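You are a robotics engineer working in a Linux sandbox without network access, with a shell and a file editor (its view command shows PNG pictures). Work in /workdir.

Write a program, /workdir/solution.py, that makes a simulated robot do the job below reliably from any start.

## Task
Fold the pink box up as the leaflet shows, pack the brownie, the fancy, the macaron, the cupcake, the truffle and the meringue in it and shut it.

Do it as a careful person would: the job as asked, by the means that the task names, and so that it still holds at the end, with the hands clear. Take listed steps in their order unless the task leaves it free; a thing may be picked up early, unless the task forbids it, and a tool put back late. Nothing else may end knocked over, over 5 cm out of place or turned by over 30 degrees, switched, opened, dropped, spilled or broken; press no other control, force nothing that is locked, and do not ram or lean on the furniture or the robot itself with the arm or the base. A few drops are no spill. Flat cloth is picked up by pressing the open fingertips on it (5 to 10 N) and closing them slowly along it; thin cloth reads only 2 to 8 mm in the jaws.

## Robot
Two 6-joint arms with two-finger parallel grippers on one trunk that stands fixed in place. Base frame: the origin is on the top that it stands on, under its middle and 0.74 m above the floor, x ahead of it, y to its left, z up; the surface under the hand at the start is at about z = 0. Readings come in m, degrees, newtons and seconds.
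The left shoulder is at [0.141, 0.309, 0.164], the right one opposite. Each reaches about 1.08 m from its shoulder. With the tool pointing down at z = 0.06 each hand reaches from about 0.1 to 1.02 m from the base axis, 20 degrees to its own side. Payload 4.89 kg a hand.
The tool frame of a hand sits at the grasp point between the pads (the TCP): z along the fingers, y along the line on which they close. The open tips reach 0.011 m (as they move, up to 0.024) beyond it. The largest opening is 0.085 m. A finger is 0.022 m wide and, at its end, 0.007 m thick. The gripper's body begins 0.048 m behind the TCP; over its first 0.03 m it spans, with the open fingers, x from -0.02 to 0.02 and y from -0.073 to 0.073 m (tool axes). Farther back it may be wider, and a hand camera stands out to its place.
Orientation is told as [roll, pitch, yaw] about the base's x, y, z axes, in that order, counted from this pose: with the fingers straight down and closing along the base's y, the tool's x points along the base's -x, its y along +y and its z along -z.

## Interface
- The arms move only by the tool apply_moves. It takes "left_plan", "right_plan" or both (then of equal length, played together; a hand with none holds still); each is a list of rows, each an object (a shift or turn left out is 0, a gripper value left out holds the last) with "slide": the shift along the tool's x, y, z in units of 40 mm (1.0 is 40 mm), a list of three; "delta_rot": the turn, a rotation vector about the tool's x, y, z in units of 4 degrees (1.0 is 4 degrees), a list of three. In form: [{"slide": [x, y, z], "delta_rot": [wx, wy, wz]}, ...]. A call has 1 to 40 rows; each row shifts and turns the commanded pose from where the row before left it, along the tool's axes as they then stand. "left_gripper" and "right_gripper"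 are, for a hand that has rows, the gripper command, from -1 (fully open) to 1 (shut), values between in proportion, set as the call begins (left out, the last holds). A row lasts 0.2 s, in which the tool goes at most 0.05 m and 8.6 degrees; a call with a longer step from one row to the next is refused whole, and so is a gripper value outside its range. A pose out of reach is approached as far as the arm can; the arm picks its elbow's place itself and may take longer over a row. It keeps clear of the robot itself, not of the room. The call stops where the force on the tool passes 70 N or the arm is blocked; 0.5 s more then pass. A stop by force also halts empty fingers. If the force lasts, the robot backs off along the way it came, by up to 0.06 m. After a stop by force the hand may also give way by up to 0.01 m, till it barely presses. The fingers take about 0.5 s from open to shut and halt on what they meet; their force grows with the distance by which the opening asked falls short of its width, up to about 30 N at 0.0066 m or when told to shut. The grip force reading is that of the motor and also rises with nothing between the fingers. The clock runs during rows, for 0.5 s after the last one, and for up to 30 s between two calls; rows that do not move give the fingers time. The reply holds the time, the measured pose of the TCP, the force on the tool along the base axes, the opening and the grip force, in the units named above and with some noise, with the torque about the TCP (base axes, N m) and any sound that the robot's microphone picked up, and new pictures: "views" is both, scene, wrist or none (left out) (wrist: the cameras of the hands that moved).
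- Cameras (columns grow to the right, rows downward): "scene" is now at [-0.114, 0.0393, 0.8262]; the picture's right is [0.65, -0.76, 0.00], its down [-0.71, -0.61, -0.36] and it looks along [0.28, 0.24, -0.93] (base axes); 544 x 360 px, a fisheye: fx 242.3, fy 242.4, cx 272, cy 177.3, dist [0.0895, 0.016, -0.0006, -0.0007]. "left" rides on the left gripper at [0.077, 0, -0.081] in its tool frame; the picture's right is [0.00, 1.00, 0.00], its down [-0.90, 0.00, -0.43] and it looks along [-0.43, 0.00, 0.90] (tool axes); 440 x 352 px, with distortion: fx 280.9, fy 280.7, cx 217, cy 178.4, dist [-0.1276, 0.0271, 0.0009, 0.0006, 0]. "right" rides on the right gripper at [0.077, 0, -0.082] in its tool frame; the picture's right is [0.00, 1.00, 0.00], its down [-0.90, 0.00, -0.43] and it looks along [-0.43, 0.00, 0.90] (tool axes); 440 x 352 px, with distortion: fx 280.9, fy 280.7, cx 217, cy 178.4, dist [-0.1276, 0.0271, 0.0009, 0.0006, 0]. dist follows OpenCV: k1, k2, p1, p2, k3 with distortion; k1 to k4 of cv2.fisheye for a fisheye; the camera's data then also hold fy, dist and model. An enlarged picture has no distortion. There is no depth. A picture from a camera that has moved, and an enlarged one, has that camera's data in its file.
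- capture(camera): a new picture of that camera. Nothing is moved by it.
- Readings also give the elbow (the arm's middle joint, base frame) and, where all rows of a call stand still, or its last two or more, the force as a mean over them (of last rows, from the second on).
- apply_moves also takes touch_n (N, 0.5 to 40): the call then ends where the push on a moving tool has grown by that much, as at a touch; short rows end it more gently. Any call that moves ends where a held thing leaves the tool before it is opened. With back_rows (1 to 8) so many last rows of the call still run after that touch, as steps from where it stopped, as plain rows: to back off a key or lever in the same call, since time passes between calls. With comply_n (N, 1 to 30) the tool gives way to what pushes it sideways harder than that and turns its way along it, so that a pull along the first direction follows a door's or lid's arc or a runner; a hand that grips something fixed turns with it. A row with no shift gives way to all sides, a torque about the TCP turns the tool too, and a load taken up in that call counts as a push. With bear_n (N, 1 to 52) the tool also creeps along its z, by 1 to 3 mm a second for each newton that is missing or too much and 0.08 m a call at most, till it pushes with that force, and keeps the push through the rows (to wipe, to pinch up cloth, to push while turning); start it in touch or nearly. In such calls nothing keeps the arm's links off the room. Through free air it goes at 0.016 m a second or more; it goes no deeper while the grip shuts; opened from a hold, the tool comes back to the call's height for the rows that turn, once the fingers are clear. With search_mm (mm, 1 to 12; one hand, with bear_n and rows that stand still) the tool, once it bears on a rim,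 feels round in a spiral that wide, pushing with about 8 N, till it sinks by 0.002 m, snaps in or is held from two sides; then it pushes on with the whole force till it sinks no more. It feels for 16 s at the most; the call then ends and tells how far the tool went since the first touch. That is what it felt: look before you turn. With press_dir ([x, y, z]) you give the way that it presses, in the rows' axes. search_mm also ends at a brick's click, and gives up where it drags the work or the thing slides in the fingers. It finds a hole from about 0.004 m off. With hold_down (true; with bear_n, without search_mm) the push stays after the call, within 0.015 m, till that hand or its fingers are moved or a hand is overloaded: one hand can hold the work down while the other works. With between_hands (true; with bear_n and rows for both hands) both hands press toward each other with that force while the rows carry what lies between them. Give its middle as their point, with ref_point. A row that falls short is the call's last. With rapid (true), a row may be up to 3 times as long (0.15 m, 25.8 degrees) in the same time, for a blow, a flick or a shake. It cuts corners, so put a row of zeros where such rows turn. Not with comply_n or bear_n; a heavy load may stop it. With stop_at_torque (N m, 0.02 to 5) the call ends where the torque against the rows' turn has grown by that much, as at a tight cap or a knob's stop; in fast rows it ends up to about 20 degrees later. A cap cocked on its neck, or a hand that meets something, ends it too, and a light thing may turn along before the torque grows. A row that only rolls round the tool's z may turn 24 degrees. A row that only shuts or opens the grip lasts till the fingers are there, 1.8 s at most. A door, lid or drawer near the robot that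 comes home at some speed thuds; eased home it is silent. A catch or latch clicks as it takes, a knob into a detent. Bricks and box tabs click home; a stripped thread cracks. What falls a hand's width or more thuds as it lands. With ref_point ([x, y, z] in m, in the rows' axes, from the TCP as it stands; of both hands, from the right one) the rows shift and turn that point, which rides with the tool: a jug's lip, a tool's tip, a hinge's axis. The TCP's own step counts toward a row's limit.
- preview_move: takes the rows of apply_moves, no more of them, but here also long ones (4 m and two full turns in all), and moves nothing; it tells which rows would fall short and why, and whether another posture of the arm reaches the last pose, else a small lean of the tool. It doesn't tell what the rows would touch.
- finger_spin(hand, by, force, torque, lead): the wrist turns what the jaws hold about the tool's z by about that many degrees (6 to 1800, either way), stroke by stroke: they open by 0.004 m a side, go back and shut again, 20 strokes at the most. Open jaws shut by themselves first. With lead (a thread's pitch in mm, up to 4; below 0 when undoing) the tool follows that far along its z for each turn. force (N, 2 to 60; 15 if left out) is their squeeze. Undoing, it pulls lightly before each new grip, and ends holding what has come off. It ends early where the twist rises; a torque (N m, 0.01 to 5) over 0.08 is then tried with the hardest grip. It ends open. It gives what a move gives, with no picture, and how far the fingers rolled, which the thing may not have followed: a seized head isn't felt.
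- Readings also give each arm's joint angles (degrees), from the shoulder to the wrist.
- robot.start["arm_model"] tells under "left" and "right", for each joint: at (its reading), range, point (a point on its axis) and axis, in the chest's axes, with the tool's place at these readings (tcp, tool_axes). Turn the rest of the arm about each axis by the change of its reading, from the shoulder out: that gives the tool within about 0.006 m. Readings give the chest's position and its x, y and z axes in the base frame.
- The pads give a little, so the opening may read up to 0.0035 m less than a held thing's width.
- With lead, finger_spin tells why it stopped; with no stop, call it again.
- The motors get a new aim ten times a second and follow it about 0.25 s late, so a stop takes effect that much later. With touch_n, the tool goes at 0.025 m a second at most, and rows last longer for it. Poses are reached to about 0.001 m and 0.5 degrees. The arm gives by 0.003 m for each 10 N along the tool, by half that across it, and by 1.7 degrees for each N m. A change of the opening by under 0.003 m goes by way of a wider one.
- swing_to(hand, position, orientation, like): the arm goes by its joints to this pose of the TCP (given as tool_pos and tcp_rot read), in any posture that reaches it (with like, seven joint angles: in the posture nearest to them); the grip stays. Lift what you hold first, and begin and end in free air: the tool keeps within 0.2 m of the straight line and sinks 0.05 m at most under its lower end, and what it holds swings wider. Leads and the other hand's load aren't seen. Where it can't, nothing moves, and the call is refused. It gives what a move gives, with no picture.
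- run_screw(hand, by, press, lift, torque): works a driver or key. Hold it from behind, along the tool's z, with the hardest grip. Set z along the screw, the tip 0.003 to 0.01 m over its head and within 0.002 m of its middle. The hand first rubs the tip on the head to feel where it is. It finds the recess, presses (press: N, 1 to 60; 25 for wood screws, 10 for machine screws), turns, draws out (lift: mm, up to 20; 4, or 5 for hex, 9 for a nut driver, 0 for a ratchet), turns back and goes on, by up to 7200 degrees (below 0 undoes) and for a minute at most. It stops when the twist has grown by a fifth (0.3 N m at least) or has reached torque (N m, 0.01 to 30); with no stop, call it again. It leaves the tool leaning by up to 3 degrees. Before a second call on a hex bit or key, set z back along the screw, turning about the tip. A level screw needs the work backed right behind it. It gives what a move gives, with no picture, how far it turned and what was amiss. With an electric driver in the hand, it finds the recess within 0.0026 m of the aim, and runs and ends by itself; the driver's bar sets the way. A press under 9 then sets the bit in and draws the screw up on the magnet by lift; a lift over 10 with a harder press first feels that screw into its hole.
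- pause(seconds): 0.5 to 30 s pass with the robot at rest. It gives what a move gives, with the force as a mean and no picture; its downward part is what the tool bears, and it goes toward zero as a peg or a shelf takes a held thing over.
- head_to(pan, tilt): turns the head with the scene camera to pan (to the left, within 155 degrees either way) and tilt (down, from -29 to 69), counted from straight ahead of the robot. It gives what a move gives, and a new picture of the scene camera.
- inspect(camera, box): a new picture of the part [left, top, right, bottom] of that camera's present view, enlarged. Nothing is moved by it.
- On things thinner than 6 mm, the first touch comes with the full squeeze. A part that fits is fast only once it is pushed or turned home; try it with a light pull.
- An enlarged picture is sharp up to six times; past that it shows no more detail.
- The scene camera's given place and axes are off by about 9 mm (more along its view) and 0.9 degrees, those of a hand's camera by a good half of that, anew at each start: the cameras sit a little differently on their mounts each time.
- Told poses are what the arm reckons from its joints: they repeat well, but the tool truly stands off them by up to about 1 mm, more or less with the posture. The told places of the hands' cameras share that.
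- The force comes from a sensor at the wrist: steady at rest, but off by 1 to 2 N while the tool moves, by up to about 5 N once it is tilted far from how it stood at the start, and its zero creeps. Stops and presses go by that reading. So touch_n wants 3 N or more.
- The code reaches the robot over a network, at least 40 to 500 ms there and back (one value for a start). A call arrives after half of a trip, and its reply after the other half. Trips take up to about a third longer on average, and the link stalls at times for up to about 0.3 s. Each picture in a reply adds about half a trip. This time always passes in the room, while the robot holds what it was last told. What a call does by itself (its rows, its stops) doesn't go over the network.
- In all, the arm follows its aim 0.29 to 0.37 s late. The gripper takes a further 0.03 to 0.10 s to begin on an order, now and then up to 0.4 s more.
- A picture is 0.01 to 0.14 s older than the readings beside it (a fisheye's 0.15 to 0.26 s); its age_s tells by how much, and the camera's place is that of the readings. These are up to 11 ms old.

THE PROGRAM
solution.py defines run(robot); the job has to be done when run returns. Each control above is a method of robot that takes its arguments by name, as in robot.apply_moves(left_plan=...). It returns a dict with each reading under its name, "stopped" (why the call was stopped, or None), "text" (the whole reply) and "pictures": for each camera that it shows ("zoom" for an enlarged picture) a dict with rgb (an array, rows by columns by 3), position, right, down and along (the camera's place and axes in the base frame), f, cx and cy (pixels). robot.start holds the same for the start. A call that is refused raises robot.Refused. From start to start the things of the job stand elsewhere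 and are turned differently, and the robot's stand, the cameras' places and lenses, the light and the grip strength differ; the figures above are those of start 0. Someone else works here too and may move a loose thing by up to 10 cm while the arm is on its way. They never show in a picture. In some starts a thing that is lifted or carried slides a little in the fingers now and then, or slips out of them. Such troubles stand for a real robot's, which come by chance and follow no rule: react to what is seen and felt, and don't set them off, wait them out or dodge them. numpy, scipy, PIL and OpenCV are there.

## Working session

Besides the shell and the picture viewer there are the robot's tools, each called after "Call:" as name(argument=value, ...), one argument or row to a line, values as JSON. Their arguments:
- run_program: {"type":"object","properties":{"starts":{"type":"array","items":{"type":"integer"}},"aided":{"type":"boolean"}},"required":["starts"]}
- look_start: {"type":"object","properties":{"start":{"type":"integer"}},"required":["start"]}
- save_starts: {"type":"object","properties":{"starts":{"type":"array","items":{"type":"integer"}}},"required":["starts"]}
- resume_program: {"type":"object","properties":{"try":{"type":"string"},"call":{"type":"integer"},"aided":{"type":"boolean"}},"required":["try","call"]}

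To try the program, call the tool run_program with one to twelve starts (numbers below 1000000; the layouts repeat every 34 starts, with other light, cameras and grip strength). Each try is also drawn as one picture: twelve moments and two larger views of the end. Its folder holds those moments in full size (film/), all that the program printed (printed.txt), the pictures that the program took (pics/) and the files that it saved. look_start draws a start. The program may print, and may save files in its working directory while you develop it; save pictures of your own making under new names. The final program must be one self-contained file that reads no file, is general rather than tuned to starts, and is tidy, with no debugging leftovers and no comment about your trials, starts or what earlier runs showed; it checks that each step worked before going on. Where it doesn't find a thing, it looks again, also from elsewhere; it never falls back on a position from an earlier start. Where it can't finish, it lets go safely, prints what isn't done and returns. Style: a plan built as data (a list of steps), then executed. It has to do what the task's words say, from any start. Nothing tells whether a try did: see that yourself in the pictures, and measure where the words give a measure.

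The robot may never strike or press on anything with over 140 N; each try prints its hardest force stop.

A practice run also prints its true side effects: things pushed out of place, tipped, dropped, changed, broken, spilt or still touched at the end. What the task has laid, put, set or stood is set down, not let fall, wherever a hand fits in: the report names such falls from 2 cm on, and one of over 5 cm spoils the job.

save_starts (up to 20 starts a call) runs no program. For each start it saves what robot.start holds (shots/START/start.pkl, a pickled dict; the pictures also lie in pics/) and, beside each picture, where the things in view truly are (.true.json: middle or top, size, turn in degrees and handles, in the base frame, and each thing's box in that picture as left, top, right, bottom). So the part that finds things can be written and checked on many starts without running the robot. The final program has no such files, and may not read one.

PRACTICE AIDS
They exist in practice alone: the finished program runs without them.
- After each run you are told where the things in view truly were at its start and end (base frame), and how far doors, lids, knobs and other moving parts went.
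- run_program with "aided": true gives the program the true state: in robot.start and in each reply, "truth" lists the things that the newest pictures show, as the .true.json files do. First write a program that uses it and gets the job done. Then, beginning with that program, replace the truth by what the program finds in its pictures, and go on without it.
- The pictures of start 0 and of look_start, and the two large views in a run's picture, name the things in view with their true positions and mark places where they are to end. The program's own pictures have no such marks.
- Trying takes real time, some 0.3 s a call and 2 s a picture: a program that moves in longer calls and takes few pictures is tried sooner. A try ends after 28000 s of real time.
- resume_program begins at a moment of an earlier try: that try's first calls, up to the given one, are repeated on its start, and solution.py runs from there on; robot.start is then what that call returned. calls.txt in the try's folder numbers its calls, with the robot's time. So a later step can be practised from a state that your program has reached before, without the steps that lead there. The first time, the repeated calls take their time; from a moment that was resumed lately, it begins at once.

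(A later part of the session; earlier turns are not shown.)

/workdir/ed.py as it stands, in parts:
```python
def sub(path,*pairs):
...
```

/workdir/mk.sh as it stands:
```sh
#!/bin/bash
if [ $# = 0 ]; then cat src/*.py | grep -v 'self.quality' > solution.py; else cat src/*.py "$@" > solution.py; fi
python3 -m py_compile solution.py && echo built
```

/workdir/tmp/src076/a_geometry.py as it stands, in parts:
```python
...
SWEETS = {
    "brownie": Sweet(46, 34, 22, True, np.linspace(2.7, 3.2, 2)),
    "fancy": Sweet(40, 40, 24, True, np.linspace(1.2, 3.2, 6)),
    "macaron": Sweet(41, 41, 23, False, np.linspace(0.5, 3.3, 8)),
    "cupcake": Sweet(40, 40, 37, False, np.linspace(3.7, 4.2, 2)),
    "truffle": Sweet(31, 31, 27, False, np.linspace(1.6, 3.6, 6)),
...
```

Call:
run_program(
  starts=[46,52,76,110,73],
  aided=true,
)

```text
start 46: the program ran to its end; ended at 767 s after 313 calls; force stops 0; side effects: taste brownie broken; picture: runs/082_start46/film.png
truly, at the start (base frame, m): pink box middle [0.053, -0.201, 0.001], turned 143.0 degrees; brownie middle [0.491, 0.07, 0.011], turned -133.0 degrees; pink box inside top [0.052, -0.202, 0.002], turned 143.0 degrees; fancy middle [0.054, 0.222, 0.012], turned -143.0 degrees; macaron middle [0.271, 0.167, 0.012], turned 96.0 degrees; cupcake middle [0.486, 0.461, 0.018], turned 132.0 degrees; truffle middle [0.375, 0.184, 0.013], turned 108.0 degrees; meringue middle [0.36, 0.376, 0.016], turned -93.0 degrees; leaflet middle [0.383, -0.267, 0.133], turned -96.0 degrees; pink box left front ear middle [0.218, -0.193, 0.001], turned to -0.0 degrees (shut 90.0, open 0.0); pink box inner wall middle [0.151, -0.072, 0.001], turned to -0.0 degrees (shut 90.0, open 0.0); pink box wall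 top middle [0.134, -0.094, 0.001], turned to -0.0 degrees (shut 90.0, open 0.0)
truly, at the end (base frame, m): pink box middle [0.053, -0.201, 0.001], turned 143.0 degrees; brownie middle [0.49, 0.071, 0.011], turned -133.0 degrees; pink box inside top [0.052, -0.202, 0.002], turned 143.0 degrees; fancy middle [0.054, 0.222, 0.012], turned -143.0 degrees; macaron middle [0.271, 0.167, 0.012], turned 96.0 degrees; truffle middle [0.375, 0.184, 0.013], turned 108.0 degrees; meringue middle [0.36, 0.376, 0.016], turned -93.0 degrees; pink box right lid wing middle [-0.169, -0.297, 0.001], turned to 0.0 degrees (shut 90.0, open 0.0); pink box right back ear middle [-0.112, -0.207, 0.001], turned to 0.0 degrees (shut 90.0, open 0.0); leaflet middle [0.383, -0.267, 0.133], turned -96.0 degrees; pink box lid middle [-0.074, -0.366, 0.001], turned to 0.0 degrees (shut 90.0, open 0.0); pink box lid flap middle [-0.133, -0.444, 0.001], turned to 0.0 degrees (shut 90.0, open 0.0); pink box inner wall middle [0.151, -0.072, 0.001], turned to -0.0 degrees (shut 90.0, open 0.0); pink box back wall middle [-0.012, -0.285, 0.001], turned to -0.0 degrees (shut 90.0, open 0.0); pink box right side middle [-0.048, -0.124, 0.001], turned to 0.0 degrees (shut 90.0, open 0.0); pink box left front ear middle [0.218, -0.193, 0.001], turned to -0.0 degrees (shut 90.0, open 0.0)
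truly, parts that move: pink box left front ear turns from 90 (shut) to 0 (open) degrees: -0 at the start, -0 to -0 on the way, -0 at the end; pink box inner wall turns from 90 (shut) to 0 (open) degrees: -0 at the start, -0 to -0 on the way, -0 at the end; pink box wall top turns from 90 (shut) to 0 (open) degrees: -0 at the start, -0 to -0 on the way, -0 at the end; pink box right lid wing turns from 90 (shut) to 0 (open) degrees: 0 at the start, 0 to 0 on the way, 0 at the end; pink box right back ear turns from 90 (shut) to 0 (open) degrees: 0 at the start, 0 to 0 on the way, 0 at the end; pink box lid turns from 90 (shut) to 0 (open) degrees: 0 at the start, 0 to 0 on the way, 0 at the end; pink box lid flap turns from 90 (shut) to 0 (open) degrees: 0 at the start, 0 to 0 on the way, 0 at the end; pink box back wall turns from 90 (shut) to 0 (open) degrees: -0 at the start, -0 to -0 on the way, -0 at the end
S 35.0
2.7 0 1.3(s0) 1.1 1.5 1.2(s1) .9 1.0 1.1(s1) 1.1 1.4 1.3(s0) .6 1.3 o 41.7
3.5 0 .6(s0) 1.3 .8 1.8(s1) 2.0 1.1 .5(s0) 1.5 1.6 1.2(s1) 1.1 .6 o 42.9
4.3 0 1.2(s0) .7 1.4 1.2(s1) 1.3 1.2 .4(s18) .4 1.5 .6(s17) 1.0 .5 o 42.0
5.1 0 .6(s0) 1.1 .8 1.2(s0) 1.3 1.2 1.4(s11) 1.3 1.4 1.0(s18) 1.3 .8 o 41.7

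start 52: the program ran to its end; ended at 683 s after 314 calls; force stops 0; side effects: taste brownie broken; picture: runs/082_start52/film.png
truly, at the start (base frame, m): pink box middle [0.092, -0.182, 0.001], turned -172.0 degrees; brownie middle [0.228, 0.225, 0.011], turned 176.0 degrees; pink box inside top [0.093, -0.183, 0.002], turned -172.0 degrees; fancy middle [0.067, 0.112, 0.012], turned 93.0 degrees; macaron middle [0.28, 0.151, 0.012], turned -132.0 degrees; cupcake middle [0.401, 0.09, 0.018], turned -172.0 degrees; truffle middle [0.423, 0.311, 0.013], turned 19.0 degrees; meringue middle [0.359, 0.429, 0.016], turned -18.0 degrees; leaflet middle [0.446, -0.232, 0.133], turned -83.0 degrees; pink box left front ear middle [0.203, -0.059, 0.001], turned to -0.0 degrees (shut 90.0, open 0.0); plug middle [0.25, 0.34, 0.014], turned -168.0 degrees; pink box left side middle [0.218, -0.164, 0.001], turned to 0.0 degrees (shut 90.0, open 0.0)
truly, at the end (base frame, m): pink box middle [0.092, -0.182, 0.001], turned -172.0 degrees; brownie middle [0.227, 0.224, 0.011], turned 176.0 degrees; pink box inside top [0.093, -0.183, 0.002], turned -172.0 degrees; fancy middle [0.067, 0.112, 0.012], turned 93.0 degrees; macaron middle [0.28, 0.151, 0.012], turned -132.0 degrees; cupcake middle [0.401, 0.09, 0.018], turned -172.0 degrees; plug middle [0.25, 0.34, 0.014], turned -168.0 degrees; pink box left front ear middle [0.203, -0.059, 0.001], turned to -0.0 degrees (shut 90.0, open 0.0); pink box inner wall middle [0.07, -0.021, 0.001], turned to -0.0 degrees (shut 90.0, open 0.0); pink box wall top middle [0.073, -0.049, 0.001], turned to -0.0 degrees (shut 90.0, open 0.0); pink box front wall middle [0.077, -0.077, 0.001], turned to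 -0.0 degrees (shut 90.0, open 0.0); pink box right side middle [-0.033, -0.2, 0.001], turned to 0.0 degrees (shut 90.0, open 0.0); pink box right back ear middle [-0.018, -0.304, 0.001], turned to 0.0 degrees (shut 90.0, open 0.0); pink box right front ear middle [-0.048, -0.094, 0.001], turned to -0.0 degrees (shut 90.0, open 0.0); pink box left side middle [0.218, -0.164, 0.001], turned to 0.0 degrees (shut 90.0, open 0.0); pink box right lid wing middle [0.005, -0.408, 0.001], turned to 0.0 degrees (shut 90.0, open 0.0)
truly, parts that move: pink box left front ear turns from 90 (shut) to 0 (open) degrees: -0 at the start, -0 to -0 on the way, -0 at the end; pink box left side turns from 90 (shut) to 0 (open) degrees: 0 at the start, 0 to 0 on the way, 0 at the end; pink box right side turns from 90 (shut) to 0 (open) degrees: 0 at the start, 0 to 0 on the way, 0 at the end; pink box right back ear turns from 90 (shut) to 0 (open) degrees: 0 at the start, 0 to 0 on the way, 0 at the end; pink box right front ear turns from 90 (shut) to 0 (open) degrees: -0 at the start, -0 to -0 on the way, -0 at the end; pink box right lid wing turns from 90 (shut) to 0 (open) degrees: 0 at the start, 0 to 0 on the way, 0 at the end; pink box inner wall turns from 90 (shut) to 0 (open) degrees: -0 at the start, -0 to -0 on the way, -0 at the end; pink box wall top turns from 90 (shut) to 0 (open) degrees: -0 at the start, -0 to -0 on the way, -0 at the end
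S 35.0
2.7 0 1.4(s0) 1.1 1.1 1.3(s0) .9 1.2 .6(s1) 1.1 .5 .9(s18) 1.2 1.6 o 43.1
3.5 0 1.5(s0) .7 1.1 1.0(s0) .9 1.6 .8(s1) 1.0 1.6 1.3(s7) 1.7 1.1 o 41.2
4.3 0 1.1(s-1) 1.2 .7 1.1(s14) 1.0 .9 1.0(s4) 1.1 1.3 1.1(s0) .9 2.0 o 40.5
5.1 0 1.5(s0) 1.5 1.5 1.1(s0) 1.5 1.4 1.2(s0) 1.5 .8 1.6(s1) .9 1.3 o 40.1

start 76: the program ran to its end; ended at 704 s after 311 calls; force stops 0; side effects: taste brownie broken; picture: runs/082_start76/film.png
truly, at the start (base frame, m): pink box middle [0.054, -0.177, 0.001], turned 173.0 degrees; brownie middle [0.112, 0.189, 0.011], turned 94.0 degrees; pink box inside top [0.054, -0.178, 0.002], turned 173.0 degrees; fancy middle [0.416, 0.036, 0.012], turned 150.0 degrees; macaron middle [0.286, 0.035, 0.012], turned -124.0 degrees; cupcake middle [0.571, 0.273, 0.018], turned 173.0 degrees; truffle middle [0.48, 0.365, 0.013], turned 57.0 degrees; meringue middle [0.393, 0.193, 0.016], turned -8.0 degrees; leaflet middle [0.446, -0.24, 0.133], turned -79.0 degrees; plug middle [0.25, 0.34, 0.014], turned -168.0 degrees; pink box left front ear middle [0.192, -0.086, 0.001], turned to -0.0 degrees (shut 90.0, open 0.0)
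truly, at the end (base frame, m): pink box middle [0.054, -0.177, 0.001], turned 173.0 degrees; brownie middle [0.113, 0.189, 0.011], turned 94.0 degrees; pink box inside top [0.054, -0.178, 0.002], turned 173.0 degrees; fancy middle [0.416, 0.036, 0.012], turned 150.0 degrees; macaron middle [0.286, 0.035, 0.012], turned -124.0 degrees; cupcake middle [0.571, 0.273, 0.018], turned 173.0 degrees; truffle middle [0.48, 0.365, 0.013], turned 57.0 degrees; meringue middle [0.393, 0.193, 0.016], turned -8.0 degrees; pink box inner wall middle [0.073, -0.016, 0.001], turned to -0.0 degrees (shut 90.0, open 0.0); pink box wall top middle [0.07, -0.044, 0.001], turned to -0.0 degrees (shut 90.0, open 0.0); pink box front wall middle [0.067, -0.072, 0.001], turned to -0.0 degrees (shut 90.0, open 0.0); pink box left front ear middle [0.192, -0.086, 0.001], turned to -0.0 degrees (shut 90.0, open 0.0); pink box right front ear middle [-0.059, -0.056, 0.001], turned to -0.0 degrees (shut 90.0, open 0.0); pink box right back ear middle [-0.085, -0.265, 0.001], turned to 0.0 degrees (shut 90.0, open 0.0); pink box right lid wing middle [-0.089, -0.372, 0.001], turned to 0.0 degrees (shut 90.0, open 0.0); pink box right side middle [-0.072, -0.161, 0.001], turned to 0.0 degrees (shut 90.0, open 0.0)
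truly, parts that move: pink box left front ear turns from 90 (shut) to 0 (open) degrees: -0 at the start, -0 to -0 on the way, -0 at the end; pink box right back ear turns from 90 (shut) to 0 (open) degrees: 0 at the start, 0 to 0 on the way, 0 at the end; pink box right lid wing turns from 90 (shut) to 0 (open) degrees: 0 at the start, 0 to 0 on the way, 0 at the end; pink box right side turns from 90 (shut) to 0 (open) degrees: 0 at the start, 0 to 0 on the way, 0 at the end; pink box right front ear turns from 90 (shut) to 0 (open) degrees: -0 at the start, -0 to -0 on the way, -0 at the end; pink box back wall turns from 90 (shut) to 0 (open) degrees: -0 at the start, -0 to -0 on the way, -0 at the end; pink box lid turns from 90 (shut) to 0 (open) degrees: 0 at the start, 0 to 0 on the way, 0 at the end; pink box inner wall turns from 90 (shut) to 0 (open) degrees: -0 at the start, -0 to -0 on the way, -0 at the end
S 35.4
2.7 -12 1.0(s0) .9 1.4 1.1(s0) .1 1.4 .8(s1) .5 1.2 1.1(s0) .5 .6 o 44.0
3.5 -12 .7(s5) 1.8 1.4 .9(s0) 1.1 1.0 .9(s0) 1.4 .5 1.0(s0) 1.0 .5 o 42.8
4.3 -12 .8(s0) 1.3 .6 1.1(s1) .5 1.0 1.5(s18) 1.4 1.1 1.3(s1) 1.0 .9 o 42.5
5.1 -12 1.5(s0) 1.0 1.0 1.3(s0) 1.2 1.1 .6(s0) 1.1 .8 1.1(s0) .9 1.1 o 41.3

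start 110: the program ran to its end; ended at 691 s after 310 calls; force stops 0; side effects: taste brownie broken; picture: runs/082_start110/film.png
truly, at the start (base frame, m): pink box middle [0.054, -0.177, 0.001], turned 173.0 degrees; brownie middle [0.112, 0.189, 0.011], turned 94.0 degrees; pink box inside top [0.054, -0.178, 0.002], turned 173.0 degrees; fancy middle [0.416, 0.036, 0.012], turned 150.0 degrees; macaron middle [0.286, 0.035, 0.012], turned -124.0 degrees; cupcake middle [0.571, 0.273, 0.018], turned 173.0 degrees; truffle middle [0.48, 0.365, 0.013], turned 57.0 degrees; meringue middle [0.393, 0.193, 0.016], turned -8.0 degrees; leaflet middle [0.446, -0.24, 0.133], turned -79.0 degrees; plug middle [0.25, 0.34, 0.014], turned -168.0 degrees; pink box left front ear middle [0.192, -0.086, 0.001], turned to -0.0 degrees (shut 90.0, open 0.0); pink box left side middle [0.18, -0.192, 0.001], turned to 0.0 degrees (shut 90.0, open 0.0)
truly, at the end (base frame, m): pink box middle [0.054, -0.177, 0.001], turned 173.0 degrees; brownie middle [0.11, 0.189, 0.011], turned 94.0 degrees; pink box inside top [0.054, -0.178, 0.002], turned 173.0 degrees; fancy middle [0.416, 0.036, 0.012], turned 150.0 degrees; macaron middle [0.286, 0.035, 0.012], turned -124.0 degrees; cupcake middle [0.571, 0.273, 0.018], turned 173.0 degrees; truffle middle [0.48, 0.365, 0.013], turned 57.0 degrees; meringue middle [0.393, 0.193, 0.016], turned -8.0 degrees; pink box inner wall middle [0.073, -0.016, 0.001], turned to -0.0 degrees (shut 90.0, open 0.0); pink box wall top middle [0.07, -0.044, 0.001], turned to -0.0 degrees (shut 90.0, open 0.0); pink box front wall middle [0.067, -0.072, 0.001], turned to -0.0 degrees (shut 90.0, open 0.0); pink box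 left front ear middle [0.192, -0.086, 0.001], turned to -0.0 degrees (shut 90.0, open 0.0); pink box right front ear middle [-0.059, -0.056, 0.001], turned to -0.0 degrees (shut 90.0, open 0.0); pink box right back ear middle [-0.085, -0.265, 0.001], turned to 0.0 degrees (shut 90.0, open 0.0); pink box right lid wing middle [-0.089, -0.372, 0.001], turned to 0.0 degrees (shut 90.0, open 0.0); pink box right side middle [-0.072, -0.161, 0.001], turned to 0.0 degrees (shut 90.0, open 0.0)
truly, parts that move: pink box left front ear turns from 90 (shut) to 0 (open) degrees: -0 at the start, -0 to -0 on the way, -0 at the end; pink box left side turns from 90 (shut) to 0 (open) degrees: 0 at the start, 0 to 0 on the way, 0 at the end; pink box right back ear turns from 90 (shut) to 0 (open) degrees: 0 at the start, 0 to 0 on the way, 0 at the end; pink box right lid wing turns from 90 (shut) to 0 (open) degrees: 0 at the start, 0 to 0 on the way, 0 at the end; pink box right side turns from 90 (shut) to 0 (open) degrees: 0 at the start, 0 to 0 on the way, 0 at the end; pink box right front ear turns from 90 (shut) to 0 (open) degrees: -0 at the start, -0 to -0 on the way, -0 at the end; pink box back wall turns from 90 (shut) to 0 (open) degrees: -0 at the start, -0 to -0 on the way, -0 at the end; pink box lid turns from 90 (shut) to 0 (open) degrees: 0 at the start, 0 to 0 on the way, 0 at the end
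S 34.1
2.7 -12 1.7(s0) 1.2 1.8 1.4(s0) 1.2 2.6 1.4(s0) .9 2.5 .9(s0) .7 1.6 o 41.8
3.5 -12 .9(s0) .2 1.2 .4(s15) 1.5 1.1 1.1(s0) .1 1.7 .9(s4) 1.0 1.5 o 40.9
4.3 -12 1.2(s0) 1.2 1.5 2.0(s0) 1.4 1.8 1.1(s0) 1.3 .9 .6(s0) 1.3 .8 o 42.5
5.1 -12 1.8(s0) 1.2 .6 .6(s1) 1.9 .3 1.6(s11) 1.6 1.1 1.4(s7) 1.0 1.7 o 39.1

start 73: the program ran to its end; ended at 719 s after 322 calls; force stops 0; side effects: none; picture: runs/082_start73/film.png
truly, at the start (base frame, m): pink box middle [0.153, -0.22, 0.001], turned -163.0 degrees; brownie middle [0.277, 0.119, 0.011], turned -112.0 degrees; pink box inside top [0.153, -0.221, 0.002], turned -163.0 degrees; fancy middle [0.079, 0.086, 0.012], turned 49.0 degrees; macaron middle [0.002, 0.201, 0.012], turned -130.0 degrees; cupcake middle [0.314, -0.002, 0.018], turned 120.0 degrees; truffle middle [0.55, 0.304, 0.013], turned 152.0 degrees; meringue middle [0.418, 0.326, 0.016], turned -57.0 degrees; leaflet middle [0.482, -0.302, 0.133], turned -98.0 degrees; pink box left side middle [0.274, -0.183, 0.001], turned to 0.0 degrees (shut 90.0, open 0.0); pink box left back ear middle [0.305, -0.283, 0.001], turned to 0.0 degrees (shut 90.0, open 0.0); pink box left front ear middle [0.243, -0.081, 0.001], turned to -0.0 degrees (shut 90.0, open 0.0)
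truly, at the end (base frame, m): pink box middle [0.153, -0.22, 0.001], turned -163.0 degrees; brownie middle [0.277, 0.119, 0.011], turned -112.0 degrees; pink box inside top [0.153, -0.221, 0.002], turned -163.0 degrees; fancy middle [0.079, 0.086, 0.012], turned 49.0 degrees; macaron middle [0.002, 0.201, 0.012], turned -130.0 degrees; cupcake middle [0.314, -0.002, 0.018], turned 120.0 degrees; truffle middle [0.55, 0.304, 0.013], turned 152.0 degrees; pink box left front ear middle [0.243, -0.081, 0.001], turned to -0.0 degrees (shut 90.0, open 0.0); plug middle [0.25, 0.34, 0.014], turned -168.0 degrees; pink box inner wall middle [0.105, -0.065, 0.001], turned to -0.0 degrees (shut 90.0, open 0.0); pink box wall top middle [0.114, -0.091, 0.001], turned to -0.0 degrees (shut 90.0, open 0.0); pink box front wall middle [0.122, -0.119, 0.001], turned to -0.0 degrees (shut 90.0, open 0.0); pink box left side middle [0.274, -0.183, 0.001], turned to 0.0 degrees (shut 90.0, open 0.0); pink box right front ear middle [0.0, -0.155, 0.001], turned to -0.0 degrees (shut 90.0, open 0.0); pink box right side middle [0.031, -0.257, 0.001], turned to 0.0 degrees (shut 90.0, open 0.0); pink box left back ear middle [0.305, -0.283, 0.001], turned to 0.0 degrees (shut 90.0, open 0.0)
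truly, parts that move: pink box left side turns from 90 (shut) to 0 (open) degrees: 0 at the start, 0 to 0 on the way, 0 at the end; pink box left back ear turns from 90 (shut) to 0 (open) degrees: 0 at the start, 0 to 0 on the way, 0 at the end; pink box left front ear turns from 90 (shut) to 0 (open) degrees: -0 at the start, -0 to -0 on the way, -0 at the end; pink box right front ear turns from 90 (shut) to 0 (open) degrees: -0 at the start, -0 to -0 on the way, -0 at the end; pink box right side turns from 90 (shut) to 0 (open) degrees: 0 at the start, 0 to 0 on the way, 0 at the end; pink box right back ear turns from 90 (shut) to 0 (open) degrees: 0 at the start, 0 to 0 on the way, 0 at the end; pink box inner wall turns from 90 (shut) to 0 (open) degrees: -0 at the start, -0 to -0 on the way, -0 at the end; pink box wall top turns from 90 (shut) to 0 (open) degrees: -0 at the start, -0 to -0 on the way, -0 at the end
S 16.8
2.7 0 1.4(s1) 1.3 .6 1.6(s0) .7 1.5 1.9(s0) 1.8 1.0 .8(s0) 1.5 1.1 o 43.5
3.5 0 2.8(s1) 1.1 2.3 .9(s0) .8 2.5 1.8(s0) 2.1 .8 1.3(s0) 1.1 1.2 o 43.2
4.3 0 2.4(s1) .8 3.0 2.6(s0) 1.8 2.0 1.7(s0) 1.0 1.1 1.2(s1) .7 2.6 o 40.8
5.1 0 .9(s0) 1.1 2.7 1.4(s0) 2.4 2.1 2.8(s1) .8 1.4 2.7(s1) 1.1 1.3 o 41.3
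```

```bash
cd /workdir
python3 - <<'EOF'
from ed import sub
sub("src/a_geometry.py","np.linspace(2.7, 3.2, 2)","np.linspace(2.1, 2.3, 2)","np.linspace(3.7, 4.2, 2)","np.linspace(3.3, 3.6, 2)")
EOF
./mk.sh dev.py log.py
```

```text
built
```

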